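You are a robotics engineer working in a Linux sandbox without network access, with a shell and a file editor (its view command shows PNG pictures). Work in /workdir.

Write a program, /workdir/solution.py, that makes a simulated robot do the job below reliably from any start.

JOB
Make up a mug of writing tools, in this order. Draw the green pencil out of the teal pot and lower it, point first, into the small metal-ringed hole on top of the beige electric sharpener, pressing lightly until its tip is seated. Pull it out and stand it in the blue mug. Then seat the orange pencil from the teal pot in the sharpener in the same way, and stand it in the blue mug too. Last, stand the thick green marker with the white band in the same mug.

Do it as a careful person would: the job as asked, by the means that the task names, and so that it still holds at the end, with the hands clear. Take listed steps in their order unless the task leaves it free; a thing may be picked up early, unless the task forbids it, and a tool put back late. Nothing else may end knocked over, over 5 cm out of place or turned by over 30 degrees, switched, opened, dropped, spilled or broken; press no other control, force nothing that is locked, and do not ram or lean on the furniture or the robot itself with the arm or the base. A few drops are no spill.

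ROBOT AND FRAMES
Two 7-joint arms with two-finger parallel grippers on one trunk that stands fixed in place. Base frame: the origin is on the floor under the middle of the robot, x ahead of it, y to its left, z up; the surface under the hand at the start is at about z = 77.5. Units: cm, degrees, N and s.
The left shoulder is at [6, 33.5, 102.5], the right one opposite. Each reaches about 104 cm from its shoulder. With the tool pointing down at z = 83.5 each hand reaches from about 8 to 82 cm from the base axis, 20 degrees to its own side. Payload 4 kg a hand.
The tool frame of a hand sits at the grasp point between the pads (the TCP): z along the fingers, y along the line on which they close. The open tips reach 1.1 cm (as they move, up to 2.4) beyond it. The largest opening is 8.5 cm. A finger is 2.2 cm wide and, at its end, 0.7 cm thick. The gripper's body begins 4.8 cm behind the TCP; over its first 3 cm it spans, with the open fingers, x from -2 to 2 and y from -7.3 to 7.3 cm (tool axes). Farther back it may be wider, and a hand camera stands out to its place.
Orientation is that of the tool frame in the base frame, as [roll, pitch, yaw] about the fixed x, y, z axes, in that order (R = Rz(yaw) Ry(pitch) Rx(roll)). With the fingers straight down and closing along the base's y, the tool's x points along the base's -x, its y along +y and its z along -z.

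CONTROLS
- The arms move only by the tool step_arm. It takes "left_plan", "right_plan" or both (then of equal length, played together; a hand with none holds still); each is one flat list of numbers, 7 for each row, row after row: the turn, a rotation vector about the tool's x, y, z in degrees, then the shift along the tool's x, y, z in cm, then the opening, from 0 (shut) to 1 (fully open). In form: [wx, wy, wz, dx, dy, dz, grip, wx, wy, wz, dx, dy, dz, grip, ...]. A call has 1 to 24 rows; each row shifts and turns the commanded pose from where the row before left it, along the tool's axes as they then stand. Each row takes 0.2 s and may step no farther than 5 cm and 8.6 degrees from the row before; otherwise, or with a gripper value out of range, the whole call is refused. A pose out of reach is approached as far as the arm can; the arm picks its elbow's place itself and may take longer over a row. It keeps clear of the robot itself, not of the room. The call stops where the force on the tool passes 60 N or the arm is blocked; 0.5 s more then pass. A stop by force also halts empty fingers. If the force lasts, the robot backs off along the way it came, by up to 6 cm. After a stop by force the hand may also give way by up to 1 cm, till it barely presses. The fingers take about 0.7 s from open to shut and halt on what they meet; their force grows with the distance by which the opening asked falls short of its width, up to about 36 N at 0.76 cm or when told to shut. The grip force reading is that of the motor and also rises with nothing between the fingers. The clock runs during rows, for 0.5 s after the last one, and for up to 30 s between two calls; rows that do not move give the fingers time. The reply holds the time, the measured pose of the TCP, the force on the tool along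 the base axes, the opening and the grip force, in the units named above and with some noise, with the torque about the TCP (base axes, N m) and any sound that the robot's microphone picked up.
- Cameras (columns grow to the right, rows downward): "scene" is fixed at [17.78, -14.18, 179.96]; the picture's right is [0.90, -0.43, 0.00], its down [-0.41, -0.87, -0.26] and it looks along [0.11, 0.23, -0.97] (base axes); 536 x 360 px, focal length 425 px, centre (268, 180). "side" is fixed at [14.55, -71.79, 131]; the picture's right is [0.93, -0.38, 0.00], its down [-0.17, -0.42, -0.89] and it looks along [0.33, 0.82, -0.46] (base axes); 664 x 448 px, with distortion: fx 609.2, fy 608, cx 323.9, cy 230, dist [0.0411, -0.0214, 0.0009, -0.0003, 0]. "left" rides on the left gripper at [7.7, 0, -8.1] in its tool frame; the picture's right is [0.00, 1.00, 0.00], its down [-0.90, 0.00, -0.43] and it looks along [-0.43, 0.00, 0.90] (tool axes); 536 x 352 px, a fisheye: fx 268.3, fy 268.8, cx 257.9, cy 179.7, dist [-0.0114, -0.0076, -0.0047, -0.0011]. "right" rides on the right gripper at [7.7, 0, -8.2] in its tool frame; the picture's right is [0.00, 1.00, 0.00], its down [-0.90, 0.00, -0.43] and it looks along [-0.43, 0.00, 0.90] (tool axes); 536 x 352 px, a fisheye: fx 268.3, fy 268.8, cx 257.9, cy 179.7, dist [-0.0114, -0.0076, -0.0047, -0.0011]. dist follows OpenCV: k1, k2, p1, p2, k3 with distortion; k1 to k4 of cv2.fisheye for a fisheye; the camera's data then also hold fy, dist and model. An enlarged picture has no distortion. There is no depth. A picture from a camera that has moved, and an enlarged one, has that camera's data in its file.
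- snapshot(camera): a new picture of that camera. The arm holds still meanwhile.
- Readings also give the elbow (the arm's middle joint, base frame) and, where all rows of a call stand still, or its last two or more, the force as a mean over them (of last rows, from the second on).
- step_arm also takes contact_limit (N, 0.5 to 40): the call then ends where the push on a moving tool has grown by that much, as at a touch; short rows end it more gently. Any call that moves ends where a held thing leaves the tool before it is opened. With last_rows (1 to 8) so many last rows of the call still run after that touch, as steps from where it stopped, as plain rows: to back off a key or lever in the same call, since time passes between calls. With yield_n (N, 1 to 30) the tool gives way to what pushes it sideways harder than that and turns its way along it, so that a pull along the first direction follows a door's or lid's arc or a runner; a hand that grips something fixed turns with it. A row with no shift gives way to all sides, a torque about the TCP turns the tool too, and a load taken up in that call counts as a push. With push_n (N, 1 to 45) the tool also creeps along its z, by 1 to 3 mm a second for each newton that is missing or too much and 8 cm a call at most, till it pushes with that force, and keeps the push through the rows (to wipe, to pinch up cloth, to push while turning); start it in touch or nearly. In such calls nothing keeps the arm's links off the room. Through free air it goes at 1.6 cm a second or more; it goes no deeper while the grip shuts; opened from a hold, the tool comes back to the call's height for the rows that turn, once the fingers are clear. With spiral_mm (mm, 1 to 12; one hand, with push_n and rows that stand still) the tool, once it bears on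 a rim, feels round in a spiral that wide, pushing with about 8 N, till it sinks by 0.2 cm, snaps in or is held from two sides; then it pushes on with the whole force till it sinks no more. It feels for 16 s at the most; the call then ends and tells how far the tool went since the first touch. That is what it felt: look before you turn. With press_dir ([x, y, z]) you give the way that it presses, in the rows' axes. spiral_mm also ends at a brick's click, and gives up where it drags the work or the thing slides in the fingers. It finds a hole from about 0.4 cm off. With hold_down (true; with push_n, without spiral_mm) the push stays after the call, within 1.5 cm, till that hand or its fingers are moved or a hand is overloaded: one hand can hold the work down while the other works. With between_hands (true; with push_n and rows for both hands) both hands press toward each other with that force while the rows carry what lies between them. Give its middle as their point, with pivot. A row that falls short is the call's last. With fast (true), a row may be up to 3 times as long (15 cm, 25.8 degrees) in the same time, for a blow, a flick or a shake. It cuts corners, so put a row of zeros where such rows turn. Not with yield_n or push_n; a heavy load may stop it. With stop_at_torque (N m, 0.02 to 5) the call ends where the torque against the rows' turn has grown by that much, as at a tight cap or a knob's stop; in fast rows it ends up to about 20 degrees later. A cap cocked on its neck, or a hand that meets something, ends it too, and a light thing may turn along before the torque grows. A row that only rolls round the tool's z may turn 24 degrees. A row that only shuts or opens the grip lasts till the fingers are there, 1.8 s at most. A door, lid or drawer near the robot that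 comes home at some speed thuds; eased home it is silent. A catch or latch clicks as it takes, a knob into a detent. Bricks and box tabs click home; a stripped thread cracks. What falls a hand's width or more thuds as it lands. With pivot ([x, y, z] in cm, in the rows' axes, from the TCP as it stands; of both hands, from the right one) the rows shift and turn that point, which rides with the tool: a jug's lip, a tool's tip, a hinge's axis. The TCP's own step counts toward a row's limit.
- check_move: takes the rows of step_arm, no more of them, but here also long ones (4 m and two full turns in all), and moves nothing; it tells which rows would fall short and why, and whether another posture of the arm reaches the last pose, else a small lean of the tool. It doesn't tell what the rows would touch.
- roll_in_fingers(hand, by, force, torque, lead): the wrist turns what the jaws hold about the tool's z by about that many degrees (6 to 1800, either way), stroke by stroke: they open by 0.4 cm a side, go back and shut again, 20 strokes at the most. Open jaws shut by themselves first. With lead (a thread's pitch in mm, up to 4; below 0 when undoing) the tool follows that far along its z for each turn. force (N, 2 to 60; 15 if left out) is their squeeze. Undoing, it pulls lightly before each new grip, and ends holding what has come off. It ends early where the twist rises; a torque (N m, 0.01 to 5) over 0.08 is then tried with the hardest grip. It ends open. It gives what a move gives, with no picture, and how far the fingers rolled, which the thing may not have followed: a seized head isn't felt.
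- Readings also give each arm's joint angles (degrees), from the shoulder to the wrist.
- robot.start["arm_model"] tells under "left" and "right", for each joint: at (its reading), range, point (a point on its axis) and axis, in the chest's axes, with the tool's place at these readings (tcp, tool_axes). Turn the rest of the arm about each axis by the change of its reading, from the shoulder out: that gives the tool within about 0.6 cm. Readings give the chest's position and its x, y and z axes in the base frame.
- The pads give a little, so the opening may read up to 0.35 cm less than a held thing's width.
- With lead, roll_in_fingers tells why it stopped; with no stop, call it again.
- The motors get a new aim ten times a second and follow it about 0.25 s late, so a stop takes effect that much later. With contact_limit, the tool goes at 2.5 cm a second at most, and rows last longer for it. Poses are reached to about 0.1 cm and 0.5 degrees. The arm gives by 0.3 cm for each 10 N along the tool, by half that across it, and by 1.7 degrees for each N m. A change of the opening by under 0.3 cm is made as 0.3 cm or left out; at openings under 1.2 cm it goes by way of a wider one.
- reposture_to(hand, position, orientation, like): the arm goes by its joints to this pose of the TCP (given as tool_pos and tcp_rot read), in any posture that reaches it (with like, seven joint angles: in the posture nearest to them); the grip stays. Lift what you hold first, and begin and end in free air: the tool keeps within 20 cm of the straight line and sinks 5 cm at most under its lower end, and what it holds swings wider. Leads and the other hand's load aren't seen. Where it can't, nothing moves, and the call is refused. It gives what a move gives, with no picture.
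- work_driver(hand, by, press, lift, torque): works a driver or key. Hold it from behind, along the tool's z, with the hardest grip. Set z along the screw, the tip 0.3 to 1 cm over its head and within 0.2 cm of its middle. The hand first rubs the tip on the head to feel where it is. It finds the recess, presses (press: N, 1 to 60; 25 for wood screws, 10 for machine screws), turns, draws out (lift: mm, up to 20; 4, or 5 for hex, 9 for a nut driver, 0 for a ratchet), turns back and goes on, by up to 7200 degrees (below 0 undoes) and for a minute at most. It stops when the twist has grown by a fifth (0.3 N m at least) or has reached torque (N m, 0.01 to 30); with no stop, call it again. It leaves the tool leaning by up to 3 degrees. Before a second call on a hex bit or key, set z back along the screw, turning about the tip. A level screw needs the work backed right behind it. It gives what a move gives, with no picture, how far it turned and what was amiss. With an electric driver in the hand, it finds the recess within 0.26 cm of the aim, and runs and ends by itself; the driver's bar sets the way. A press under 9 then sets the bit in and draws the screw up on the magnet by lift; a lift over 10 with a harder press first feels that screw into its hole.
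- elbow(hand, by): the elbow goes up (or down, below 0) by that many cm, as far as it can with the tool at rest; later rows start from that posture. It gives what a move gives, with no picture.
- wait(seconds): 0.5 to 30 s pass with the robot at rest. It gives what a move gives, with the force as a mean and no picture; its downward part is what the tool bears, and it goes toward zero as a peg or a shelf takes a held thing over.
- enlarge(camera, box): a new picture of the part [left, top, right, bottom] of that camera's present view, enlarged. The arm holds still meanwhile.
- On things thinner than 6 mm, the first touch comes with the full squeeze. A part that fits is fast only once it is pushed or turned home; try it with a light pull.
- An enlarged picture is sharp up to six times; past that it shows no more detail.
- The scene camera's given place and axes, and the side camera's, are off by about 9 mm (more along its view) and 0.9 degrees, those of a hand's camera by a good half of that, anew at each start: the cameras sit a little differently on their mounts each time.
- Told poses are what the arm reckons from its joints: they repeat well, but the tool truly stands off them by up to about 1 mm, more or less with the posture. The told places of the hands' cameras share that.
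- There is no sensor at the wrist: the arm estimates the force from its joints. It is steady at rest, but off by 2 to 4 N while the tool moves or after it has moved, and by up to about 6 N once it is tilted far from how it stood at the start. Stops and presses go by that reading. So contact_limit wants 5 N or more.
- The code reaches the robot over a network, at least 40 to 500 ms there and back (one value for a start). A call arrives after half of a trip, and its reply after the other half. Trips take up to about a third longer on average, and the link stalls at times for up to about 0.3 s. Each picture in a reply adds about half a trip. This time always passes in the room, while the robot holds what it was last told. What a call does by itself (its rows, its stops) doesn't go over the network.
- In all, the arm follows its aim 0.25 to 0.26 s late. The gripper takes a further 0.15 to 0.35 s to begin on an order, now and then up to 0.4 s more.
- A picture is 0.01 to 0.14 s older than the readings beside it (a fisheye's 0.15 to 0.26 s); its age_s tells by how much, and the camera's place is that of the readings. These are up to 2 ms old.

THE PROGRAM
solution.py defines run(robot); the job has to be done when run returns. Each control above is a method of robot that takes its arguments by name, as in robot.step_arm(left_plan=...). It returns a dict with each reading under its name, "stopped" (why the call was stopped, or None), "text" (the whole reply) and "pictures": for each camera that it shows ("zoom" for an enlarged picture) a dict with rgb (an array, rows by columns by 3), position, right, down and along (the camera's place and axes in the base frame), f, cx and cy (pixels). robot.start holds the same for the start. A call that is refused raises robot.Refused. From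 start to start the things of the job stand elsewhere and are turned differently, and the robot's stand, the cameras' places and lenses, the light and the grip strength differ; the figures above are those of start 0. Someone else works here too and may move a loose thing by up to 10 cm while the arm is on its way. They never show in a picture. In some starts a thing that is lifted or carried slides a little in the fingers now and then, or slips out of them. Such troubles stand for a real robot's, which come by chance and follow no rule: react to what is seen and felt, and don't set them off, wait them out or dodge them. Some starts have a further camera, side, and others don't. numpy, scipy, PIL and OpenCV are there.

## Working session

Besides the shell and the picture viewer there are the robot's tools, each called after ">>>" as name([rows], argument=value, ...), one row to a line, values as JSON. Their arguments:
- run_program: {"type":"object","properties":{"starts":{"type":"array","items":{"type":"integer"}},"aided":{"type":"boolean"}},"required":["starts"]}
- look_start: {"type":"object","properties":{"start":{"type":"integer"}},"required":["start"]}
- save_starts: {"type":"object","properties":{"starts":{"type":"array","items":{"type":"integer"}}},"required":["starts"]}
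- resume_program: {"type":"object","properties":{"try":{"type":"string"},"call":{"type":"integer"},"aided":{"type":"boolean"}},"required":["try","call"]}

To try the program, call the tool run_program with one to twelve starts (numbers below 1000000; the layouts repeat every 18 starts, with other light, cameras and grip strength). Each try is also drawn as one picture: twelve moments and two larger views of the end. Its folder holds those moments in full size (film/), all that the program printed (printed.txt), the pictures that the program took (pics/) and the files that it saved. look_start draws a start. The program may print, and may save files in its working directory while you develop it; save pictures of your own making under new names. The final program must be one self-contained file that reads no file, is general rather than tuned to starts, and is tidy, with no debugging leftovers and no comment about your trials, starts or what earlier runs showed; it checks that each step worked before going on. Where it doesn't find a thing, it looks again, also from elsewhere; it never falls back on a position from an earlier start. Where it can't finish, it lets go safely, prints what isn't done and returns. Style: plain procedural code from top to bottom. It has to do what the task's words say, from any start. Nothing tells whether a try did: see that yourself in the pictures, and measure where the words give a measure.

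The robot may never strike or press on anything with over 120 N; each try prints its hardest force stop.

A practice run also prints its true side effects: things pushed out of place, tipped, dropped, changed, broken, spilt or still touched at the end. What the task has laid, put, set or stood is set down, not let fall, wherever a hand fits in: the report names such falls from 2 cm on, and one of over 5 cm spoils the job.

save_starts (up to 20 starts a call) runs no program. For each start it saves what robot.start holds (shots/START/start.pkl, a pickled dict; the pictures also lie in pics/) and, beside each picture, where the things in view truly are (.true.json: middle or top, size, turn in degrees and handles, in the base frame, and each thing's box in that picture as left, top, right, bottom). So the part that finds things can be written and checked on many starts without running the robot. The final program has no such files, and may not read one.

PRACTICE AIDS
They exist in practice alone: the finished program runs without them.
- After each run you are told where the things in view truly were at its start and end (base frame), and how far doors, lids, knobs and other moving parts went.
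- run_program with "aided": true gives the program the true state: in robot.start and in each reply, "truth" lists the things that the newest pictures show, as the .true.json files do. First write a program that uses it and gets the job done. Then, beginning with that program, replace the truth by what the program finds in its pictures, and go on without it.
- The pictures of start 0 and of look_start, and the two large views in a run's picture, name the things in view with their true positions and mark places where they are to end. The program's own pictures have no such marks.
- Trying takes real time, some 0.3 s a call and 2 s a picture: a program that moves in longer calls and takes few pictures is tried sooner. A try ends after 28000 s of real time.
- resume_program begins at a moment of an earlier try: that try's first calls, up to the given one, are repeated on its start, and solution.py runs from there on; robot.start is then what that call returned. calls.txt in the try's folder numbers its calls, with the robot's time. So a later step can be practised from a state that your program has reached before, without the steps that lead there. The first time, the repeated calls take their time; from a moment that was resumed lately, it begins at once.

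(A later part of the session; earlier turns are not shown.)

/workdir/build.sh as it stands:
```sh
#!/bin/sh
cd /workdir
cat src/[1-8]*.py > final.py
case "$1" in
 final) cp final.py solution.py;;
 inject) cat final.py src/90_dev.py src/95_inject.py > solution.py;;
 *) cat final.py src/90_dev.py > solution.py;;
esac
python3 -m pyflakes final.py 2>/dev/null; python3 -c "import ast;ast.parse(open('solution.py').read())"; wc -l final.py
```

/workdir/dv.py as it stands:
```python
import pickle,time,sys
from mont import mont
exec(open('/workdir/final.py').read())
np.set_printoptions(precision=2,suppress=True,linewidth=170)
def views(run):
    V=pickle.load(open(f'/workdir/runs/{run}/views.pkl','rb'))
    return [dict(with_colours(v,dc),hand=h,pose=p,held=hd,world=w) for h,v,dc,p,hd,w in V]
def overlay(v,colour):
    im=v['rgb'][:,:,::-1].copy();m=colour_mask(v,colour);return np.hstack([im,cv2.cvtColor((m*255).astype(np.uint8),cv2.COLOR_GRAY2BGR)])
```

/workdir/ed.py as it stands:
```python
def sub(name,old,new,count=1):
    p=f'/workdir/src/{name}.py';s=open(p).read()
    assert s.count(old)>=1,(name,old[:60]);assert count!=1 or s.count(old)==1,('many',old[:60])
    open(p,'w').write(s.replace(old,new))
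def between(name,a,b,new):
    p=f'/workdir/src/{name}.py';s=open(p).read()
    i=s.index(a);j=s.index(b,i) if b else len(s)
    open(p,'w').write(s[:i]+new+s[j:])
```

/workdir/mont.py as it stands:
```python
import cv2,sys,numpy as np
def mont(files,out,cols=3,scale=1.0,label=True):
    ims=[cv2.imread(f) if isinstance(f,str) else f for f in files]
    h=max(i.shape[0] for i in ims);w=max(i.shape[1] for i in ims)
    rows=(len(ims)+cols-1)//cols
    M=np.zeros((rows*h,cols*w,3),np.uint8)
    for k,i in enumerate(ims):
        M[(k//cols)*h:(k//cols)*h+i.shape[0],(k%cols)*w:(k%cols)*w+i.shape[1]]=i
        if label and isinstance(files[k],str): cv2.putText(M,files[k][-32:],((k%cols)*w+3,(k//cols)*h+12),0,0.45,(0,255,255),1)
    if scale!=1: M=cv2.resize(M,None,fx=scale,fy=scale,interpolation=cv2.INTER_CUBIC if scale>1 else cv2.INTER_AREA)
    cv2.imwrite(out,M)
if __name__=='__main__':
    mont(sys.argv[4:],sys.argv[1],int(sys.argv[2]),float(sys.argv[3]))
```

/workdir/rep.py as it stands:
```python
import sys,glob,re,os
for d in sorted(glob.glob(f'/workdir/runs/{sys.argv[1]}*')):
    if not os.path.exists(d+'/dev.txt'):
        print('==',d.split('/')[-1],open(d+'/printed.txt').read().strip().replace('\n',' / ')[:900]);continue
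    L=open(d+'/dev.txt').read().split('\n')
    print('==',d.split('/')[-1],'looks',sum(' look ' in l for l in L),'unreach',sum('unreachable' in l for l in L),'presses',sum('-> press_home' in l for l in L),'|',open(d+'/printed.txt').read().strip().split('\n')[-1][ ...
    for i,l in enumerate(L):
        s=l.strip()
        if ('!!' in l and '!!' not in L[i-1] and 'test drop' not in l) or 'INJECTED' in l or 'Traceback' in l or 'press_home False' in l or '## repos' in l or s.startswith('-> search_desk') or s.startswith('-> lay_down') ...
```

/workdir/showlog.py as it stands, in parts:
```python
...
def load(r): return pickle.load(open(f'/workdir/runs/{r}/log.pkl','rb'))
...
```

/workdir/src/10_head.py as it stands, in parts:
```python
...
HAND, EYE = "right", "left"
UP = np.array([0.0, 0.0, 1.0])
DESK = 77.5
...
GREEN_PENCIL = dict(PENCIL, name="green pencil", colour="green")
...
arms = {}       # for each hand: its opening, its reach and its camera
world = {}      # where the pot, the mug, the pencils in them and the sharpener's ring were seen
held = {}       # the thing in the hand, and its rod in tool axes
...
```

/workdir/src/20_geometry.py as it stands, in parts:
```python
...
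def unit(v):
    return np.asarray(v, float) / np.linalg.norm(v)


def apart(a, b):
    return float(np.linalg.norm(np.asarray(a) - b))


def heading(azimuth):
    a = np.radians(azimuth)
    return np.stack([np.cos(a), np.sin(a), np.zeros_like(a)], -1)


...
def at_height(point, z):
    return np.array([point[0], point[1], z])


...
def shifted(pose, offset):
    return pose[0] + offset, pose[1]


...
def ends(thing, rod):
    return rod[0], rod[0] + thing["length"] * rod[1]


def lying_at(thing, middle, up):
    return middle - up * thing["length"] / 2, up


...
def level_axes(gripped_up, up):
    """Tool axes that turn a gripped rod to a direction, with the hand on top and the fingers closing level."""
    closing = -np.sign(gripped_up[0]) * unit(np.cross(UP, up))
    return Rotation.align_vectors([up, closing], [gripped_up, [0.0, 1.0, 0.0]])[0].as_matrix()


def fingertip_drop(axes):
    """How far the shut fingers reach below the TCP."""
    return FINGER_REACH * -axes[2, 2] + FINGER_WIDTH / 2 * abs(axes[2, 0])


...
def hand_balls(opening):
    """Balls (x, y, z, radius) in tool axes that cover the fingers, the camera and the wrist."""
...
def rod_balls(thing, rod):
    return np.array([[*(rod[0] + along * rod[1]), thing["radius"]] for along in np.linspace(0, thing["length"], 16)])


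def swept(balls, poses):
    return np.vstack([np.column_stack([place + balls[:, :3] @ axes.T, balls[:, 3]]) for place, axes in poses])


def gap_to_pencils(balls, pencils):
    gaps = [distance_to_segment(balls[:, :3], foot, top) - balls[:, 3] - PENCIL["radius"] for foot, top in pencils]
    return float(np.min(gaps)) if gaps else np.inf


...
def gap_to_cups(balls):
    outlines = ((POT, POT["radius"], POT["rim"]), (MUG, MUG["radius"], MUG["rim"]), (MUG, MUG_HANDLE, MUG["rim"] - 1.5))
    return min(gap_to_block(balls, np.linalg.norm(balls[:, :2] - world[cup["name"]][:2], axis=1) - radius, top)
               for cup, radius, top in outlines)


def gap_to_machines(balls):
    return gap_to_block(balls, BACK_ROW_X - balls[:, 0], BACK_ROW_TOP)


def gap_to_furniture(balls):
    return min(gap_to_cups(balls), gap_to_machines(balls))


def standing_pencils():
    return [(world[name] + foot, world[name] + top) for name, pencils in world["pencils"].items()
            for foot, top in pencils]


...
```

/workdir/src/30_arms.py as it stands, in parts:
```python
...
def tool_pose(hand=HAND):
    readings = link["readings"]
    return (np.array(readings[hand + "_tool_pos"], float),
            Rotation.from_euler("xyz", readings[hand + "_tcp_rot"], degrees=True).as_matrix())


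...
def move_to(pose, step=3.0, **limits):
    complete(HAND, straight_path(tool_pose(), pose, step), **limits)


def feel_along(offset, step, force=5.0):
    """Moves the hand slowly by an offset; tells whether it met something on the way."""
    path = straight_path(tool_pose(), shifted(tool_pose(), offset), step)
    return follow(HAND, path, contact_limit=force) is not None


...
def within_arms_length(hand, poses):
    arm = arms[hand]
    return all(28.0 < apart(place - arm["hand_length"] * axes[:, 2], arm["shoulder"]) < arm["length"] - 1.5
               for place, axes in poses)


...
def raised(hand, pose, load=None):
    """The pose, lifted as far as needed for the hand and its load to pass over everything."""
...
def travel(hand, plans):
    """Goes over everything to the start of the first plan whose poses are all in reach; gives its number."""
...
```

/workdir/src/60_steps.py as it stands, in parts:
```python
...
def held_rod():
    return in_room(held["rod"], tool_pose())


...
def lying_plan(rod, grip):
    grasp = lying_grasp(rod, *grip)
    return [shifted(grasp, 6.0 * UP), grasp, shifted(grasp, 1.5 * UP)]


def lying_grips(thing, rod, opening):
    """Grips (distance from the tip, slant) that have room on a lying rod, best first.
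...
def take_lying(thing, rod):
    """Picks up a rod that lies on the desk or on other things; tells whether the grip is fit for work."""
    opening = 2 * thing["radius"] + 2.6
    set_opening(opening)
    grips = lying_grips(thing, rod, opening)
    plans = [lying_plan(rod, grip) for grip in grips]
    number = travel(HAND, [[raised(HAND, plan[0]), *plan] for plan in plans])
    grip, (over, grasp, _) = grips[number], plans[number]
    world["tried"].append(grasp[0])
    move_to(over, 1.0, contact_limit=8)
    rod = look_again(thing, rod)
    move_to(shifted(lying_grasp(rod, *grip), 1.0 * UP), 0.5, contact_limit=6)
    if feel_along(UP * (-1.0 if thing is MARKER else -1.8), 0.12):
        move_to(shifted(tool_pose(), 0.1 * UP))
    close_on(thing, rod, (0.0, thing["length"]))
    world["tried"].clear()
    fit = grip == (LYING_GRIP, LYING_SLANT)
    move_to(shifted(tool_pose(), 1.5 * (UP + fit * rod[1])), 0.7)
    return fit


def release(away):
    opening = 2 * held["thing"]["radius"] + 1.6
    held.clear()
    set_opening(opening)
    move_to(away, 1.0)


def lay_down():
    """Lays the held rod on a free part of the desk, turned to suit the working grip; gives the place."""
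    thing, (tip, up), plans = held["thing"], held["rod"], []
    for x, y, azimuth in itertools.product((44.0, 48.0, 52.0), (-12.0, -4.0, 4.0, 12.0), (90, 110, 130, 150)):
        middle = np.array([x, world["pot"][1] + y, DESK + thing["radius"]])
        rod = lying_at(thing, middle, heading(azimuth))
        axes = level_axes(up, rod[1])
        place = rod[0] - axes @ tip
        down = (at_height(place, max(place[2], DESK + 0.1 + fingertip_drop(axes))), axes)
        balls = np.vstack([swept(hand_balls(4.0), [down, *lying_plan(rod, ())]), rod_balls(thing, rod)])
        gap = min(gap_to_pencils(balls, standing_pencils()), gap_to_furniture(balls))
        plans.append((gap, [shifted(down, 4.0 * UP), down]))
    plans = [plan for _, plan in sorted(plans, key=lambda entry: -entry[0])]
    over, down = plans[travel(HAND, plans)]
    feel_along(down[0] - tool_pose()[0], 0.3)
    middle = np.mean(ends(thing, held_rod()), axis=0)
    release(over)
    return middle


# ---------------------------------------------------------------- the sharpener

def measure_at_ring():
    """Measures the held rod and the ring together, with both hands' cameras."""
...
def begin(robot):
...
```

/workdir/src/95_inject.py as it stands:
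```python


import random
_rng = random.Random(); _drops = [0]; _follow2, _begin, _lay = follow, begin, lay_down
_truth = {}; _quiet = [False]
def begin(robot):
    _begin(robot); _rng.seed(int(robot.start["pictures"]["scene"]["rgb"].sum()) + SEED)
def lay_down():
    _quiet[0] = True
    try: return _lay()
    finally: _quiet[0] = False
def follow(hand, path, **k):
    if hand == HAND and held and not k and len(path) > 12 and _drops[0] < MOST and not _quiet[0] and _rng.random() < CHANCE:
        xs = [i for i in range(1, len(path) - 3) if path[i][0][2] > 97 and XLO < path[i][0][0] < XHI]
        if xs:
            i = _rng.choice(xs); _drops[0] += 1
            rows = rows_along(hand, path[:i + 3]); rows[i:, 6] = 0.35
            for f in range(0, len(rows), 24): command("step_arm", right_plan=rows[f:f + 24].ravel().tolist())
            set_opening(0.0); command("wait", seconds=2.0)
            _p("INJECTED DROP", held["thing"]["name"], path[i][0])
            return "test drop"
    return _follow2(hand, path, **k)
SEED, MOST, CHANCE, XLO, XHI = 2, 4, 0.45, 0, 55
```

>>> run_program(starts=[4,9,13], aided=true)

```text
start 4: the program ran to its end; ended at 1258 s after 790 calls; force stops 0; side effects: pencil was dropped, not set down; pencil was dropped, not set down; picture: runs/010_start4/film.png
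truly, at the start (base frame, cm): pencil middle [38.7, -7.0, 86.7], turned -36.0 degrees; pencil sharpener hole top [70.0, -3.0, 82.5], turned -90.0 degrees; mug blue top [36.9, 7.7, 78.2], turned -167.0 degrees; pencil middle [38.7, -3.0, 86.7], turned 36.0 degrees; marker middle [34.0, -15.5, 78.2], turned 180.0 degrees; pencil middle [35.0, -1.8, 86.7], turned 108.0 degrees; mug middle [35.2, 7.3, 82.2], turned -167.0 degrees; pencil middle [32.6, -5.0, 86.7], turned 180.0 degrees; time card middle [50.5, -22.5, 77.5], turned -87.0 degrees; pencil middle [35.0, -8.2, 86.7], turned -108.0 degrees; index card middle [50.5, 6.5, 77.5], turned -90.0 degrees; store receipt middle [50.5, 20.5, 77.5], turned -88.0 degrees; teal pencil pot middle [36.0, -5.0, 82.5], turned 180.0 degrees; adding machine clear key middle [63.4, -37.4, 80.2], slid to -0.0 (shut 0.0, open 0.3); pencil middle [46.8, -43.0, 77.8], turned 2.0 degrees; pencil middle [50.2, -43.0, 77.8], turned 178.0 degrees
truly, at the end (base frame, cm): pencil middle [35.6, 10.6, 86.9], turned 63.0 degrees; pencil sharpener hole top [70.0, -3.0, 82.5], turned -90.0 degrees; mug blue top [36.9, 7.7, 78.2], turned -167.0 degrees; pencil middle [33.8, 7.0, 86.8], turned -80.0 degrees; marker middle [39.2, 8.1, 84.7], turned 98.0 degrees; pencil middle [35.2, -8.3, 86.7], turned -108.0 degrees; time card middle [50.5, -22.5, 77.5], turned -87.0 degrees; out tray middle [34.0, 74.0, 79.0], turned 0.0 degrees; pencil middle [32.7, -5.0, 86.7], turned 180.0 degrees; thick envelope middle [53.0, 69.0, 77.8], turned -94.0 degrees; pencil middle [46.8, -43.0, 77.8], turned 2.0 degrees; pencil middle [50.2, -43.0, 77.8], turned 178.0 degrees; adding machine clear key middle [63.4, -37.4, 80.2], slid to -0.0 (shut 0.0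, open 0.3); pen middle [53.2, -43.0, 77.9], turned 0.0 degrees; pencil middle [35.0, -1.9, 86.7], turned 108.0 degrees; adding machine zero key middle [63.4, -40.5, 80.2], slid to -0.0 (shut 0.0, open 0.3)
truly, parts that move: adding machine clear key slides from 0 (shut) to 3 (open) mm: -0 at the start, -0 to -0 on the way, -0 at the end; adding machine one key slides from 0 (shut) to 3 (open) mm: -0 at the start, -0 to -0 on the way, -0 at the end; adding machine zero key slides from 0 (shut) to 3 (open) mm: -0 at the start, -0 to -0 on the way, -0 at the end; adding machine two key slides from 0 (shut) to 3 (open) mm: -0 at the start, -0 to -0 on the way, -0 at the end; seal embosser lever turns from 0 (shut) to 11 (open) degrees: -0 at the start, -0 to -0 on the way, -0 at the end; adding machine four key slides from 0 (shut) to 3 (open) mm: -0 at the start, -0 to -0 on the way, -0 at the end; adding machine seven key slides from 0 (shut) to 3 (open) mm: -0 at the start, -0 to -0 on the way, -0 at the end; adding machine eight key slides from 0 (shut) to 3 (open) mm: -0 at the start, -0 to -0 on the way, -0 at the end
green pencil: test drop
green pencil: test drop
orange pencil: test drop
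orange pencil: test drop
Both pencils were seated in the sharpener, and all three things stand in the mug.

start 9: the program ran to its end; ended at 1398 s after 806 calls; force stops 0; side effects: none; picture: runs/010_start9/film.png
truly, at the start (base frame, cm): pencil middle [38.7, -7.0, 86.7], turned -36.0 degrees; pencil sharpener hole top [70.0, -3.0, 82.5], turned -90.0 degrees; mug blue top [23.9, 6.0, 78.2], turned -13.0 degrees; pencil middle [38.7, -3.0, 86.7], turned 36.0 degrees; marker middle [34.0, -15.5, 78.2], turned 180.0 degrees; pencil middle [35.0, -8.2, 86.7], turned -108.0 degrees; pencil middle [35.0, -1.8, 86.7], turned 108.0 degrees; pencil middle [32.6, -5.0, 86.7], turned 180.0 degrees; store receipt middle [50.5, 20.5, 77.5], turned -88.0 degrees; teal pencil pot middle [36.0, -5.0, 82.5], turned 180.0 degrees; index card middle [50.5, 6.5, 77.5], turned -90.0 degrees; mug middle [25.6, 5.6, 82.2], turned -13.0 degrees; time card middle [50.5, -22.5, 77.5], turned -87.0 degrees; seal embosser lever middle [69.1, 12.0, 83.8], turned to -0.0 degrees (shut 0.0, open 11.0); expense card middle [50.5, 35.0, 77.5], turned -93.0 degrees; hole punch lever middle [68.3, 27.0, 83.3], turned to -0.0 degrees (shut 0.0, open 11.0)
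truly, at the end (base frame, cm): pencil middle [48.1, 6.1, 77.9], turned 21.0 degrees; pencil sharpener hole top [70.0, -3.0, 82.5], turned -90.0 degrees; mug blue top [23.9, 6.0, 78.2], turned -13.0 degrees; pencil middle [38.7, -3.0, 86.7], turned 36.0 degrees; marker middle [34.0, -15.5, 78.2], turned 180.0 degrees; pencil middle [35.0, -8.2, 86.7], turned -108.0 degrees; out tray middle [34.0, 74.0, 79.0], turned 0.0 degrees; time card middle [50.5, -22.5, 77.5], turned -87.0 degrees; thick envelope middle [53.0, 69.0, 77.8], turned -94.0 degrees; pencil middle [32.6, -5.0, 86.7], turned 180.0 degrees; pencil middle [46.8, -43.0, 77.8], turned 2.0 degrees; pencil middle [50.2, -43.0, 77.8], turned 178.0 degrees; adding machine clear key middle [63.4, -37.3, 80.2], slid to -0.0 (shut 0.0, open 0.3); pen middle [53.2, -43.0, 77.9], turned 0.0 degrees; pencil middle [35.0, -1.8, 86.7], turned 108.0 degrees; adding machine zero key middle [63.4, -40.4, 80.2], slid to -0.0 (shut 0.0, open 0.3)
truly, parts that move: seal embosser lever turns from 0 (shut) to 11 (open) degrees: -0 at the start, -0 to -0 on the way, -0 at the end; hole punch lever turns from 0 (shut) to 11 (open) degrees: -0 at the start, -0 to -0 on the way, -0 at the end; adding machine four key slides from 0 (shut) to 3 (open) mm: -0 at the start, -0 to -0 on the way, -0 at the end; adding machine one key slides from 0 (shut) to 3 (open) mm: -0 at the start, -0 to -0 on the way, -0 at the end; adding machine seven key slides from 0 (shut) to 3 (open) mm: -0 at the start, -0 to -0 on the way, -0 at the end; adding machine clear key slides from 0 (shut) to 3 (open) mm: -0 at the start, -0 to -0 on the way, -0 at the end; adding machine five key slides from 0 (shut) to 3 (open) mm: -0 at the start, -0 to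 -0 on the way, -0 at the end; adding machine two key slides from 0 (shut) to 3 (open) mm: -0 at the start, -0 to -0 on the way, -0 at the end
green pencil: test drop
Not done: the green pencil is not sharpened or in the mug.
Not done: the orange pencil is not sharpened or in the mug.
Not done: the marker is not in the mug.

start 13: the program ran to its end; ended at 1480 s after 815 calls; force stops 0; side effects: none; picture: runs/010_start13/film.png
truly, at the start (base frame, cm): pencil middle [38.7, -2.0, 86.7], turned -36.0 degrees; mug blue top [33.3, 42.7, 78.2], turned -93.0 degrees; pencil middle [38.7, 2.0, 86.7], turned 36.0 degrees; marker middle [34.0, -10.5, 78.2], turned 180.0 degrees; pencil middle [35.0, -3.2, 86.7], turned -108.0 degrees; pencil middle [32.6, 0.0, 86.7], turned 180.0 degrees; pencil middle [35.0, 3.2, 86.7], turned 108.0 degrees; teal pencil pot middle [36.0, 0.0, 82.5], turned 180.0 degrees; gift certificate middle [50.5, -3.0, 77.5], turned -92.0 degrees; time card middle [50.5, -17.5, 77.5], turned -87.0 degrees; index card middle [50.5, 11.5, 77.5], turned -90.0 degrees; pencil sharpener middle [70.0, 2.0, 82.5], turned -90.0 degrees; store receipt middle [50.5, 25.5, 77.5], turned -88.0 degrees; mug middle [33.2, 40.9, 82.2], turned -93.0 degrees; adding machine clear key middle [63.4, -32.4, 80.2], slid to -0.0 (shut 0.0, open 0.3); time stamp clock middle [75.5, -14.0, 85.5], turned -90.0 degrees
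truly, at the end (base frame, cm): pencil middle [48.0, 11.4, 77.9], turned -159.0 degrees; mug blue top [33.3, 42.7, 78.2], turned -93.0 degrees; pencil middle [38.7, 2.0, 86.7], turned 36.0 degrees; marker middle [34.0, -10.5, 78.2], turned 180.0 degrees; pencil middle [46.8, -38.0, 77.8], turned 2.0 degrees; pencil middle [50.2, -38.0, 77.8], turned 178.0 degrees; pen middle [53.2, -38.0, 77.9], turned 0.0 degrees; adding machine clear key middle [63.4, -32.4, 80.2], slid to -0.0 (shut 0.0, open 0.3); pencil middle [35.0, -3.2, 86.7], turned -108.0 degrees; adding machine zero key middle [63.4, -35.5, 80.2], slid to -0.0 (shut 0.0, open 0.3); thick envelope middle [53.0, 74.0, 77.8], turned -94.0 degrees; out tray middle [34.0, 79.0, 79.0], turned 0.0 degrees; time card middle [50.5, -17.5, 77.5], turned -87.0 degrees; adding machine one key middle [66.4, -32.4, 80.9], slid to -0.0 (shut 0.0, open 0.3); adding machine two key middle [66.4, -35.5, 80.9], slid to -0.0 (shut 0.0, open 0.3); fuel receipt middle [51.0, 54.0, 77.5], turned -86.0 degrees
truly, parts that move: adding machine clear key slides from 0 (shut) to 3 (open) mm: -0 at the start, -0 to -0 on the way, -0 at the end; adding machine one key slides from 0 (shut) to 3 (open) mm: -0 at the start, -0 to -0 on the way, -0 at the end; seal embosser lever turns from 0 (shut) to 11 (open) degrees: -0 at the start, -0 to -0 on the way, -0 at the end; adding machine four key slides from 0 (shut) to 3 (open) mm: -0 at the start, -0 to -0 on the way, -0 at the end; adding machine seven key slides from 0 (shut) to 3 (open) mm: -0 at the start, -0 to -0 on the way, -0 at the end; adding machine five key slides from 0 (shut) to 3 (open) mm: -0 at the start, -0 to -0 on the way, -0 at the end; adding machine two key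 slides from 0 (shut) to 3 (open) mm: -0 at the start, -0 to -0 on the way, -0 at the end; adding machine eight key slides from 0 (shut) to 3 (open) mm: -0 at the start, -0 to -0 on the way, -0 at the end
green pencil: test drop
Not done: the green pencil is not sharpened or in the mug.
Not done: the orange pencil is not sharpened or in the mug.
Not done: the marker is not in the mug.
```

```bash
cd /workdir && python3 rep.py 010 | cut -c1-130 | awk '/==/{n=0} {n++; if (n<16) print}'; n=$(grep -n "^ *take_lying" runs/010_start9/dev.txt | sed -n 2p | cut -d: -f1); sed -n "$n,$((n+32))p" runs/010_start9/dev.txt | cut -c1-170
```

```text
== 010_start13 looks 144 unreach 0 presses 0 | Not done: the marker is not in the mug.
   82 INJECTED DROP green pencil [ 52.09  -2.59 113.11]
   132 -> search_desk [[55.85 -2.3  77.66] [ 0.43  0.9  -0.01]]
   151 -> take_lying False
   157 -> lay_down [47.97  3.67 77.93]
   177 -> search_desk [[48.03 -5.12 77.65] [-0.01  1.   -0.  ]]
   196 -> take_lying False
   202 -> lay_down [48.05 11.76 77.84]
   223 -> search_desk [[51.03  3.55 77.61] [-0.35  0.94 -0.01]]
   242 -> take_lying False
   248 -> lay_down [47.97 11.7  77.93]
   269 -> search_desk [[51.02  3.48 77.57] [-0.35  0.94 -0.  ]]
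   288 -> take_lying False
   294 -> lay_down [47.95 11.75 77.89]
   315 -> search_desk [[51.04  3.43 77.58] [-0.34  0.94 -0.  ]]
== 010_start4 looks 153 unreach 2 presses 2 | Both pencils were seated in the sharpener, and all three things stand 
   75 INJECTED DROP green pencil [ 52.2   -7.43 113.21]
   127 -> search_desk [[58.24 -7.85 77.53] [ 1.   -0.09  0.  ]]
   146 -> take_lying False
   152 -> lay_down [ 48.04 -17.44  77.98]
   171 -> search_desk [[ 48.11 -26.44  77.78] [ 0.  1. -0.]]
   190 -> take_lying True
   194 INJECTED DROP green pencil [ 51.1  -11.92 103.14]
   244 -> search_desk [[ 52.28 -19.61  77.78] [ 0.06  1.   -0.  ]]
   263 -> take_lying False
   269 -> lay_down [ 47.97 -17.49  77.9 ]
   290 -> search_desk [[ 48.05 -26.29  77.8 ] [ 0.  1. -0.]]
   309 -> take_lying True
   429 INJECTED DROP orange pencil [ 41.25  -1.28 112.92]
   478 -> search_desk [[48.98  4.81 77.79] [0.75 0.65 0.09]]
== 010_start9 looks 142 unreach 1 presses 0 | Not done: the marker is not in the mug.
   75 INJECTED DROP green pencil [ 49.38  -7.67 113.13]
   125 -> search_desk [[52.68 -7.66 77.82] [ 1.   -0.05  0.03]]
   144 -> take_lying False
   151 -> lay_down [47.98 -1.31 77.93]
   171 -> search_desk [[ 48.02 -10.71  77.91] [ 0.  1. -0.]]
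   190 -> take_lying False
   196 -> lay_down [47.94  6.69 77.94]
   216 -> search_desk [[51.01 -1.78 77.91] [-0.34  0.94 -0.  ]]
   235 -> take_lying False
   241 -> lay_down [48.    6.74 77.87]
   261 -> search_desk [[51.11 -1.8  77.96] [-0.34  0.94 -0.01]]
   280 -> take_lying False
   286 -> lay_down [48.04  6.77 77.87]
   307 -> search_desk [[51.11 -1.63 77.97] [-0.34  0.94 -0.01]]
   take_lying green pencil [[ 48.02 -10.71  77.91] [ 0.  1. -0.]]
     mv r 2 [ 57.    -6.17 107.08] az157 t5 [ 22  43 -10  40   2 101 -53] w 3.4 t 277.7 
     -> lying_grips <81>
     mv r 9 [ 48.05  -1.05 100.29] az-79 t1 [  40   32    5   71   -2   78 -125] w 3.4 t 280.6 
     mv r 15 [48.13 -0.95 86.07] az-180 t0 [  39   40    4   85   -3   56 -125] w 3.4 t 287.2 
     look_again green pencil [[ 48.02 -10.71  77.91] [ 0.  1. -0.]]
       look 36 right
       -> find_lying [[48.03 -1.91 77.88] [0. 1. 0.]]
     -> look_again [[ 48.03 -10.71  77.88] [0. 1. 0.]]
     mv r 11 [47.96 -1.09 80.97] az-180 t0 [  39   44    4   88   -3   49 -124] w 3.4 t 292.2 
     mv r 15 [47.99 -1.06 79.93] az0 t0 [  39   45    4   88   -4   47 -124] w 3.4 t 295.7 stopped in row 14 (right hand): the force on the tool changed by as much as was
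     mv r 1 [47.96 -1.08 79.94] az-180 t0 [  39   45    4   88   -4   47 -124] w 3.4 t 296.7 
     close_on green pencil [[ 48.03 -10.71  77.88] [0. 1. 0.]] [0.00 17.60]
       mv r 2 [48.02 -1.05 80.05] az-180 t0 [  39   45    4   88   -4   47 -124] w 0.81 t 298.5 
       look 37 right
       -> seen_aside [0.05 view [[48.   -9.31 77.88] [47.96  5.49 77.88]]]
     mv r 3 [47.9  -1.11 81.49] az-135 t0 [  40   43    4   88   -4   49 -124] w 0.81 t 301.5 
   -> take_lying False
   lay_down
     mv r 14 [47.77  7.58 84.03] az20 t0 [  44   48    0   73    0   59 -114] w 0.81 t 305.4 
     mv r 14 [47.64  7.5  80.11] az20 t0 [  44   50    0   75    0   54 -114] w 0.81 t 309.0 
     mv r 2 [47.64  7.5  80.14] az20 t0 [  44   50    0   75    0   54 -114] w 2.37 t 310.5 
     mv r 4 [47.7   7.52 84.05] az20 t0 [  44   47    1   73    0   59 -114] w 2.37 t 312.1 
   -> lay_down [47.94  6.69 77.94]
   locate green pencil [] [47.94  6.69 77.94]
     search_desk green pencil [47.94  6.69 77.94]
       mv r 15 [ 47.45   2.3  111.69] az-99 t10 [  47   42   11   32    0  114 -135] w 2.37 t 316.2 
       mv r 2 [ 47.42   2.35 111.73] az-99 t10 [  47   42   11   32    0  114 -135] w 8.51 t 318.2 
       look 38 right
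       -> find_lying [[47.94  6.69 77.88] [-0.36  0.93  0.  ]]
       mv r 4 [ 48.47   4.45 100.46] az-75 t10 [  48   42    5   54    5   90 -121] w 8.51 t 322.3 
       look 39 right
       -> find_lying [[47.94  6.69 77.88] [-0.36  0.93  0.  ]]
```

```bash
cd /workdir && cat > t9.py <<'E'
from dv import *
class R: start=pickle.load(open('shots/0/start.pkl','rb'))
begin(R); print({k:arms[HAND][k] for k in ('shoulder','length','hand_length')})
for run,i,rod in (('010_start9',36,(np.array([48.03,-10.71,77.88]),np.array([0,1.,0]))),('010_start13',46,(np.array([51.02,3.48,77.7]),unit([-.35,.94,0])))):
    world.update(views(run)[i]['world']); world['tried']=[]
    g=lying_grips(GREEN_PENCIL,rod,3.4); print(g[:3])
    plan=lying_plan(rod,()); b=swept(hand_balls(3.4),plan)
    print(gap_to_pencils(b,standing_pencils()),gap_to_cups(b),gap_to_machines(b),[apart(p-arms[HAND]['hand_length']*a[:,2],arms[HAND]['shoulder']) for p,a in [raised(HAND,plan[0]),*plan]])
E
python3 t9.py; grep -n "unreach" runs/010_start[49]/dev.txt
```

```text
{'shoulder': array([  6.  , -33.56, 102.47]), 'length': 73.52092393592649, 'hand_length': 30.95010500789941}
[(12.4, 45.0), (np.float64(9.7), 90), (np.float64(9.7), -90)]
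6.206198811389942 6.892269489471004 5.169999999999999 [73.60768311466829, 71.1466966248458, 70.93471368986947, 70.94020943622014]
[(12.4, 45.0), (np.float64(8.2), 90), (np.float64(8.2), -90)]
11.42360797590229 7.7761706597293365 8.467470642475899 [79.14795283138241, 76.8645553198427, 76.66838351076059, 76.67346828430347]
runs/010_start4/dev.txt:643:       unreachable right [ 41.1    5.44 109.07]
runs/010_start4/dev.txt:644:       unreachable right [ 41.1    5.44 109.07]
runs/010_start9/dev.txt:146:     unreachable right [48.   -6.39 80.25]
```

```bash
cd /workdir && python3 - <<'E'
from ed import *
between('60_steps','def lay_down','# ---------------------------------------------------------------- the sharpener','''def lay_down():
    """Lays the held rod on another, free part of the desk, turned to suit the working grip; gives the place."""
    thing, (tip, up), plans = held["thing"], held["rod"], []
    taken_from = np.mean(ends(thing, held_rod()), axis=0)
    for x, y, azimuth in itertools.product((45.0, 49.0, 53.0), range(-16, 17, 8), (90, 115, 140, 165)):
        middle = np.array([x, world["pot"][1] + y, DESK + thing["radius"]])
        rod = lying_at(thing, middle, heading(azimuth))
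        axes, next_plan = level_axes(up, rod[1]), lying_plan(rod, ())
        place = rod[0] - axes @ tip
        down = (at_height(place, max(place[2], DESK + 0.1 + fingertip_drop(axes))), axes)
        if apart(middle[:2], taken_from[:2]) > 3.0 and within_arms_length(HAND, [shifted(next_plan[0], 22.0 * UP)]):
            balls = np.vstack([swept(hand_balls(4.0), [down, *next_plan]), rod_balls(thing, rod)])
            gap = min(gap_to_pencils(balls, standing_pencils()), gap_to_furniture(balls))
            plans.append((gap, [shifted(down, 4.0 * UP), down]))
    plans = [plan for _, plan in sorted(plans, key=lambda entry: -entry[0])]
    over, down = plans[travel(HAND, plans)]
    feel_along(down[0] - tool_pose()[0], 0.3)
    middle = np.mean(ends(thing, held_rod()), axis=0)
    release(over)
    return middle


''')
sub('60_steps','move_to(shifted(tool_pose(), 0.1 * UP))','move_to(shifted(tool_pose(), 0.15 * UP))')
sub('95_inject','SEED, MOST, CHANCE, XLO, XHI = 2, 4, 0.45, 0, 55','SEED, MOST, CHANCE, XLO, XHI = 3, 4, 0.4, 0, 55')
E
./build.sh inject; sed -n 478,720p runs/010_start4/dev.txt | grep -v "mv \|look \|find_cup\|##" | cut -c1-150 | head -70
```

```text
1322 final.py
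     -> search_desk [[48.98  4.81 77.79] [0.75 0.65 0.09]]
   -> locate [None [[48.98  4.81 77.79] [0.75 0.65 0.09]]]
   take_lying orange pencil [[48.98  4.81 77.79] [0.75 0.65 0.09]]
     -> lying_grips <76>
     look_again orange pencil [[48.98  4.81 77.79] [0.75 0.65 0.09]]
       -> seen_aside [0.10 view [[50.29  6.03 77.94] [60.97 15.31 79.15]]]
     -> look_again [[48.98  4.81 77.79] [0.75 0.65 0.09]]
     close_on orange pencil [[48.98  4.81 77.79] [0.75 0.65 0.09]] [0.00 17.60]
       -> seen_aside [0.04 view [[50.32  6.01 77.94] [61.21 15.35 79.17]]]
   -> take_lying False
   lay_down
   -> lay_down [ 47.94 -17.38  78.23]
   locate orange pencil [] [ 47.94 -17.38  78.23]
     search_desk orange pencil [ 47.94 -17.38  78.23]
       -> find_lying [[ 48.14 -17.58  77.88] [0. 1. 0.]]
       -> find_lying [[ 48.14 -17.58  77.88] [0. 1. 0.]]
       -> measure_loose [[ 48.19 -26.18  77.68] [-0.  1.  0.]]
     -> search_desk [[ 48.19 -26.18  77.68] [-0.  1.  0.]]
   -> locate [None [[ 48.19 -26.18  77.68] [-0.  1.  0.]]]
   take_lying orange pencil [[ 48.19 -26.18  77.68] [-0.  1.  0.]]
     -> lying_grips <81>
     look_again orange pencil [[ 48.19 -26.18  77.68] [-0.  1.  0.]]
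       -> find_lying [[ 48.16 -17.78  77.88] [0. 1. 0.]]
     -> look_again [[ 48.16 -26.58  77.88] [0. 1. 0.]]
     close_on orange pencil [[ 48.16 -26.58  77.88] [0. 1. 0.]] [0.00 17.60]
       -> seen_aside [0.03 view [[ 48.14 -24.68  77.88] [ 48.22 -10.58  77.88]]]
   -> take_lying True
   seat_in_sharpener
     go_to_sharpener
       measure_at_ring
         -> find_ring [[69.82 -3.18 87.6 ] 0.76]
         -> find_ring [[69.05 -2.65 87.6 ] 0.73]
          grip [ 7.18  0.07 10.18] [-40.21   0.04 -40.81] tip-ring [-1.37 -2.23  5.07] ring [69.82 -3.18 87.6 ]
     -> go_to_sharpener 60.26
     line_up 60.26
       measure_at_ring
         -> find_ring [[69.84 -3.17 87.6 ] 0.76]
         -> find_ring [[69.04 -2.65 87.6 ] 0.81]
          grip [ 7.22  0.05 10.09] [-40.31  -0.02 -40.72] tip-ring [-0.04 -0.01  1.56] ring [69.84 -3.17 87.6 ]
       measure_at_ring
         -> find_ring [[69.82 -3.17 87.6 ] 0.75]
         -> find_ring [[69.05 -2.65 87.6 ] 0.79]
          grip [ 7.2   0.05 10.09] [-40.25   0.04 -40.78] tip-ring [ 0.05 -0.    0.63] ring [69.82 -3.17 87.6 ]
     press_home
       -> upward_force 0.53
       -> upward_force 0.43
       -> upward_force 0.49
       -> upward_force 0.76
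       -> upward_force 0.49
       -> upward_force 2.91
       -> upward_force 4.03
       -> upward_force 6.92
       -> upward_force 6.93
     -> press_home True
     measure_at_ring
       -> find_ring [[69.82 -3.16 87.6 ] 0.77]
       -> find_ring [[69.05 -2.65 87.6 ] 0.82]
        grip [ 7.21  0.05 10.07] [-40.31  -0.   -40.72] tip-ring [0.07 0.01 1.25] ring [69.82 -3.16 87.6 ]
   stand_in mug
     INJECTED DROP orange pencil [ 43.87   3.18 110.66]
     !! stand_in Setback('test drop')
   locate orange pencil [pot mug] [40.81  4.7  98.4 ]
     inspect pot 0
     -> inspect [[view view view] [[38.5  -2.4  88.06] [31.32 -5.03 94.94] [34.81 -9.64 94.95] [34.53 -0.57 94.9 ]]]
        pencils [35.9  -5.39 87.5 ] [array([2.6, 3. , 0.9]), array([-4.6,  0.4,  7.7]), array([-1.1, -4.2,  7.8]), array([-1.4,  4.8,  7.7])]
     -> find_standing [[41.63  9.63 76.02] [-0.18 -0.7   0.7 ]]
     inspect mug 0
     -> inspect [[view view view] [[38.52 -2.27 88.08] [35.   12.06 95.  ] [34.53 -0.5  94.93]]]
        pencils [36.91  7.57 87.  ] [array([-1.9,  4.5,  8.3])]
     -> find_standing [[44.64 10.02 77.67] [-0.36 -0.71  0.6 ]]
```

>>> run_program(starts=[9,13,2], aided=true)

```text
start 9: the program ran to its end; ended at 1227 s after 777 calls; force stops 0; side effects: pencil was pushed out of place; pencil was pushed out of place; pencil was dropped, not set down; pencil was dropped, not set down; picture: runs/011_start9/film.png
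truly, at the start (base frame, cm): pencil middle [38.7, -7.0, 86.7], turned -36.0 degrees; pencil sharpener hole top [70.0, -3.0, 82.5], turned -90.0 degrees; mug blue top [23.9, 6.0, 78.2], turned -13.0 degrees; pencil middle [38.7, -3.0, 86.7], turned 36.0 degrees; marker middle [34.0, -15.5, 78.2], turned 180.0 degrees; pencil middle [35.0, -8.2, 86.7], turned -108.0 degrees; pencil middle [35.0, -1.8, 86.7], turned 108.0 degrees; pencil middle [32.6, -5.0, 86.7], turned 180.0 degrees; store receipt middle [50.5, 20.5, 77.5], turned -88.0 degrees; teal pencil pot middle [36.0, -5.0, 82.5], turned 180.0 degrees; index card middle [50.5, 6.5, 77.5], turned -90.0 degrees; mug middle [25.6, 5.6, 82.2], turned -13.0 degrees; time card middle [50.5, -22.5, 77.5], turned -87.0 degrees; seal embosser lever middle [69.1, 12.0, 83.8], turned to -0.0 degrees (shut 0.0, open 11.0); expense card middle [50.5, 35.0, 77.5], turned -93.0 degrees; hole punch lever middle [68.3, 27.0, 83.3], turned to -0.0 degrees (shut 0.0, open 11.0)
truly, at the end (base frame, cm): pencil middle [21.5, 8.4, 86.9], turned 76.0 degrees; pencil sharpener hole top [70.0, -3.0, 82.5], turned -90.0 degrees; mug blue top [23.9, 6.5, 78.2], turned -1.0 degrees; pencil middle [25.2, 9.3, 86.9], turned 62.0 degrees; marker middle [23.3, 4.2, 84.7], turned 82.0 degrees; pencil middle [36.4, -6.9, 85.4], turned -177.0 degrees; pencil middle [38.2, -5.3, 85.5], turned -102.0 degrees; time card middle [50.1, -22.5, 77.5], turned -87.0 degrees; out tray middle [34.0, 74.0, 79.0], turned 0.0 degrees; thick envelope middle [53.0, 69.0, 77.8], turned -94.0 degrees; pencil middle [46.8, -43.0, 77.8], turned 2.0 degrees; pencil middle [50.2, -43.0, 77.8], turned 178.0 degrees; adding machine clear key middle [63.4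, -37.3, 80.2], slid to -0.0 (shut 0.0, open 0.3); pen middle [53.2, -43.0, 77.9], turned 0.0 degrees; pencil middle [35.2, -1.7, 86.7], turned 106.0 degrees; adding machine zero key middle [63.4, -40.4, 80.2], slid to -0.0 (shut 0.0, open 0.3)
truly, parts that move: seal embosser lever turns from 0 (shut) to 11 (open) degrees: -0 at the start, -0 to -0 on the way, -0 at the end; hole punch lever turns from 0 (shut) to 11 (open) degrees: -0 at the start, -0 to -0 on the way, -0 at the end; adding machine four key slides from 0 (shut) to 3 (open) mm: -0 at the start, -0 to -0 on the way, -0 at the end; adding machine one key slides from 0 (shut) to 3 (open) mm: -0 at the start, -0 to -0 on the way, -0 at the end; adding machine seven key slides from 0 (shut) to 3 (open) mm: -0 at the start, -0 to -0 on the way, -0 at the end; adding machine clear key slides from 0 (shut) to 3 (open) mm: -0 at the start, -0 to -0 on the way, -0 at the end; adding machine zero key slides from 0 (shut) to 3 (open) mm: -0 at the start, -0 to -0 on the way, -0 at the end; adding machine two key slides from 0 (shut) to 3 (open) mm: -0 at the start, -0 to -0 on the way, -0 at the end
green pencil: test drop
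orange pencil: test drop
orange pencil: test drop
orange pencil: test drop
Both pencils were seated in the sharpener, and all three things stand in the mug.

start 13: the program ran to its end; ended at 1464 s after 965 calls; force stops 0; side effects: pencil was dropped, not set down; picture: runs/011_start13/film.png
truly, at the start (base frame, cm): pencil middle [38.7, -2.0, 86.7], turned -36.0 degrees; mug blue top [33.3, 42.7, 78.2], turned -93.0 degrees; pencil middle [38.7, 2.0, 86.7], turned 36.0 degrees; marker middle [34.0, -10.5, 78.2], turned 180.0 degrees; pencil middle [35.0, -3.2, 86.7], turned -108.0 degrees; pencil middle [32.6, 0.0, 86.7], turned 180.0 degrees; pencil middle [35.0, 3.2, 86.7], turned 108.0 degrees; teal pencil pot middle [36.0, 0.0, 82.5], turned 180.0 degrees; gift certificate middle [50.5, -3.0, 77.5], turned -92.0 degrees; time card middle [50.5, -17.5, 77.5], turned -87.0 degrees; index card middle [50.5, 11.5, 77.5], turned -90.0 degrees; pencil sharpener middle [70.0, 2.0, 82.5], turned -90.0 degrees; store receipt middle [50.5, 25.5, 77.5], turned -88.0 degrees; mug middle [33.2, 40.9, 82.2], turned -93.0 degrees; adding machine clear key middle [63.4, -32.4, 80.2], slid to -0.0 (shut 0.0, open 0.3); time stamp clock middle [75.5, -14.0, 85.5], turned -90.0 degrees
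truly, at the end (base frame, cm): pencil middle [43.2, 34.7, 77.9], turned -156.0 degrees; mug blue top [33.3, 42.7, 78.2], turned -93.0 degrees; pencil middle [38.8, 1.9, 86.7], turned 35.0 degrees; marker middle [34.0, -10.5, 78.2], turned 180.0 degrees; pencil middle [46.8, -38.0, 77.8], turned 2.0 degrees; pencil middle [50.2, -38.0, 77.8], turned 178.0 degrees; pen middle [53.2, -38.0, 77.9], turned 0.0 degrees; adding machine clear key middle [63.4, -32.4, 80.2], slid to -0.0 (shut 0.0, open 0.3); pencil middle [35.0, -3.2, 86.7], turned -109.0 degrees; thick envelope middle [53.0, 74.0, 77.8], turned -94.0 degrees; adding machine zero key middle [63.4, -35.5, 80.2], slid to -0.0 (shut 0.0, open 0.3); out tray middle [34.0, 79.0, 79.0], turned 0.0 degrees; time card middle [50.5, -17.5, 77.5], turned -87.0 degrees; adding machine one key middle [66.4, -32.4, 80.9], slid to -0.0 (shut 0.0, open 0.3); fuel receipt middle [51.0, 54.0, 77.5], turned -86.0 degrees; adding machine two key middle [66.4, -35.5, 80.9], slid to -0.0 (shut 0.0, open 0.3)
truly, parts that move: adding machine clear key slides from 0 (shut) to 3 (open) mm: -0 at the start, -0 to -0 on the way, -0 at the end; adding machine one key slides from 0 (shut) to 3 (open) mm: -0 at the start, -0 to -0 on the way, -0 at the end; seal embosser lever turns from 0 (shut) to 11 (open) degrees: -0 at the start, -0 to -0 on the way, -0 at the end; adding machine four key slides from 0 (shut) to 3 (open) mm: -0 at the start, -0 to -0 on the way, -0 at the end; adding machine seven key slides from 0 (shut) to 3 (open) mm: -0 at the start, -0 to -0 on the way, -0 at the end; adding machine five key slides from 0 (shut) to 3 (open) mm: -0 at the start, -0 to -0 on the way, -0 at the end; adding machine two key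 slides from 0 (shut) to 3 (open) mm: -0 at the start, -0 to -0 on the way, -0 at the end; adding machine eight key slides from 0 (shut) to 3 (open) mm: -0 at the start, -0 to -0 on the way, -0 at the end
green pencil: test drop
green pencil: test drop
green pencil: test drop
green pencil: test drop
green pencil: the right hand cannot reach
green pencil: the right hand cannot reach
green pencil: the right hand cannot reach
green pencil: the right hand cannot reach
green pencil: the right hand cannot reach
green pencil: the right hand cannot reach
green pencil: the right hand cannot reach
green pencil: the right hand cannot reach
green pencil: the right hand cannot reach
green pencil: the right hand cannot reach
Not done: the green pencil is not in the mug.
Not done: the orange pencil is not sharpened or in the mug.
Not done: the marker is not in the mug.

start 2: the program ran to its end; ended at 1075 s after 690 calls; force stops 0; side effects: none; picture: runs/011_start2/film.png
truly, at the start (base frame, cm): pencil middle [38.7, -12.0, 86.7], turned -36.0 degrees; mug blue top [28.2, 15.2, 78.2], turned 36.0 degrees; pencil middle [38.7, -8.0, 86.7], turned 36.0 degrees; marker middle [34.0, -20.5, 78.2], turned 180.0 degrees; pencil middle [35.0, -6.8, 86.7], turned 108.0 degrees; pencil middle [32.6, -10.0, 86.7], turned 180.0 degrees; index card middle [50.5, 1.5, 77.5], turned -90.0 degrees; store receipt middle [50.5, 15.5, 77.5], turned -88.0 degrees; pencil middle [34.9, -13.2, 86.7], turned -108.0 degrees; mug middle [29.7, 16.2, 82.2], turned 36.0 degrees; teal pencil pot middle [36.0, -10.0, 82.5], turned 180.0 degrees; seal embosser lever middle [69.1, 7.0, 83.8], turned to -0.0 degrees (shut 0.0, open 11.0); gift certificate middle [50.5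, -13.0, 77.5], turned -92.0 degrees; hole punch lever middle [68.4, 22.0, 83.3], turned to -0.0 degrees (shut 0.0, open 11.0); expense card middle [50.5, 30.0, 77.5], turned -93.0 degrees; seal embosser middle [68.3, 7.0, 82.5], turned -90.0 degrees
truly, at the end (base frame, cm): pencil middle [30.0, 17.7, 86.9], turned -12.0 degrees; mug blue top [28.2, 15.2, 78.2], turned 36.0 degrees; pencil middle [27.4, 13.3, 85.6], turned -14.0 degrees; marker middle [30.5, 14.3, 84.7], turned 124.0 degrees; pencil middle [35.0, -13.2, 86.7], turned -109.0 degrees; pencil middle [32.7, -9.9, 86.7], turned 179.0 degrees; pencil middle [35.1, -6.8, 86.7], turned 107.0 degrees; out tray middle [34.0, 69.0, 79.0], turned 0.0 degrees; time card middle [50.5, -27.5, 77.5], turned -87.0 degrees; thick envelope middle [53.0, 64.0, 77.8], turned -94.0 degrees; teal pencil pot middle [36.1, -10.0, 82.5], turned 179.0 degrees; adding machine clear key middle [63.4, -42.4, 80.2], slid to -0.0 (shut 0.0, open 0.3); pencil middle [46.8, -48.0, 77.8], turned 2.0 degrees; gift certificate middle [50.5, -12.9, 77.5], turned -92.0 degrees; pencil middle [50.2, -48.0, 77.8], turned 178.0 degrees
truly, parts that move: seal embosser lever turns from 0 (shut) to 11 (open) degrees: -0 at the start, -0 to -0 on the way, -0 at the end; hole punch lever turns from 0 (shut) to 11 (open) degrees: -0 at the start, -0 to -0 on the way, -0 at the end; adding machine clear key slides from 0 (shut) to 3 (open) mm: -0 at the start, -0 to -0 on the way, -0 at the end; adding machine seven key slides from 0 (shut) to 3 (open) mm: -0 at the start, -0 to -0 on the way, -0 at the end; adding machine four key slides from 0 (shut) to 3 (open) mm: -0 at the start, -0 to -0 on the way, -0 at the end; adding machine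 one key slides from 0 (shut) to 3 (open) mm: -0 at the start, -0 to -0 on the way, -0 at the end; adding machine zero key slides from 0 (shut) to 3 (open) mm: -0 at the start, -0 to -0 on the way, -0 at the end; adding machine two key slides from 0 (shut) to 3 (open) mm: -0 at the start, -0 to -0 on the way, -0 at the end
green pencil: test drop
orange pencil: stopped in row 13 (right hand): the held thing left the tool; the commanded pose is now the measured one
orange pencil: stopped in row 11 (right hand): the held thing left the tool; the commanded pose is now the measured one
Both pencils were seated in the sharpener, and all three things stand in the mug.
```

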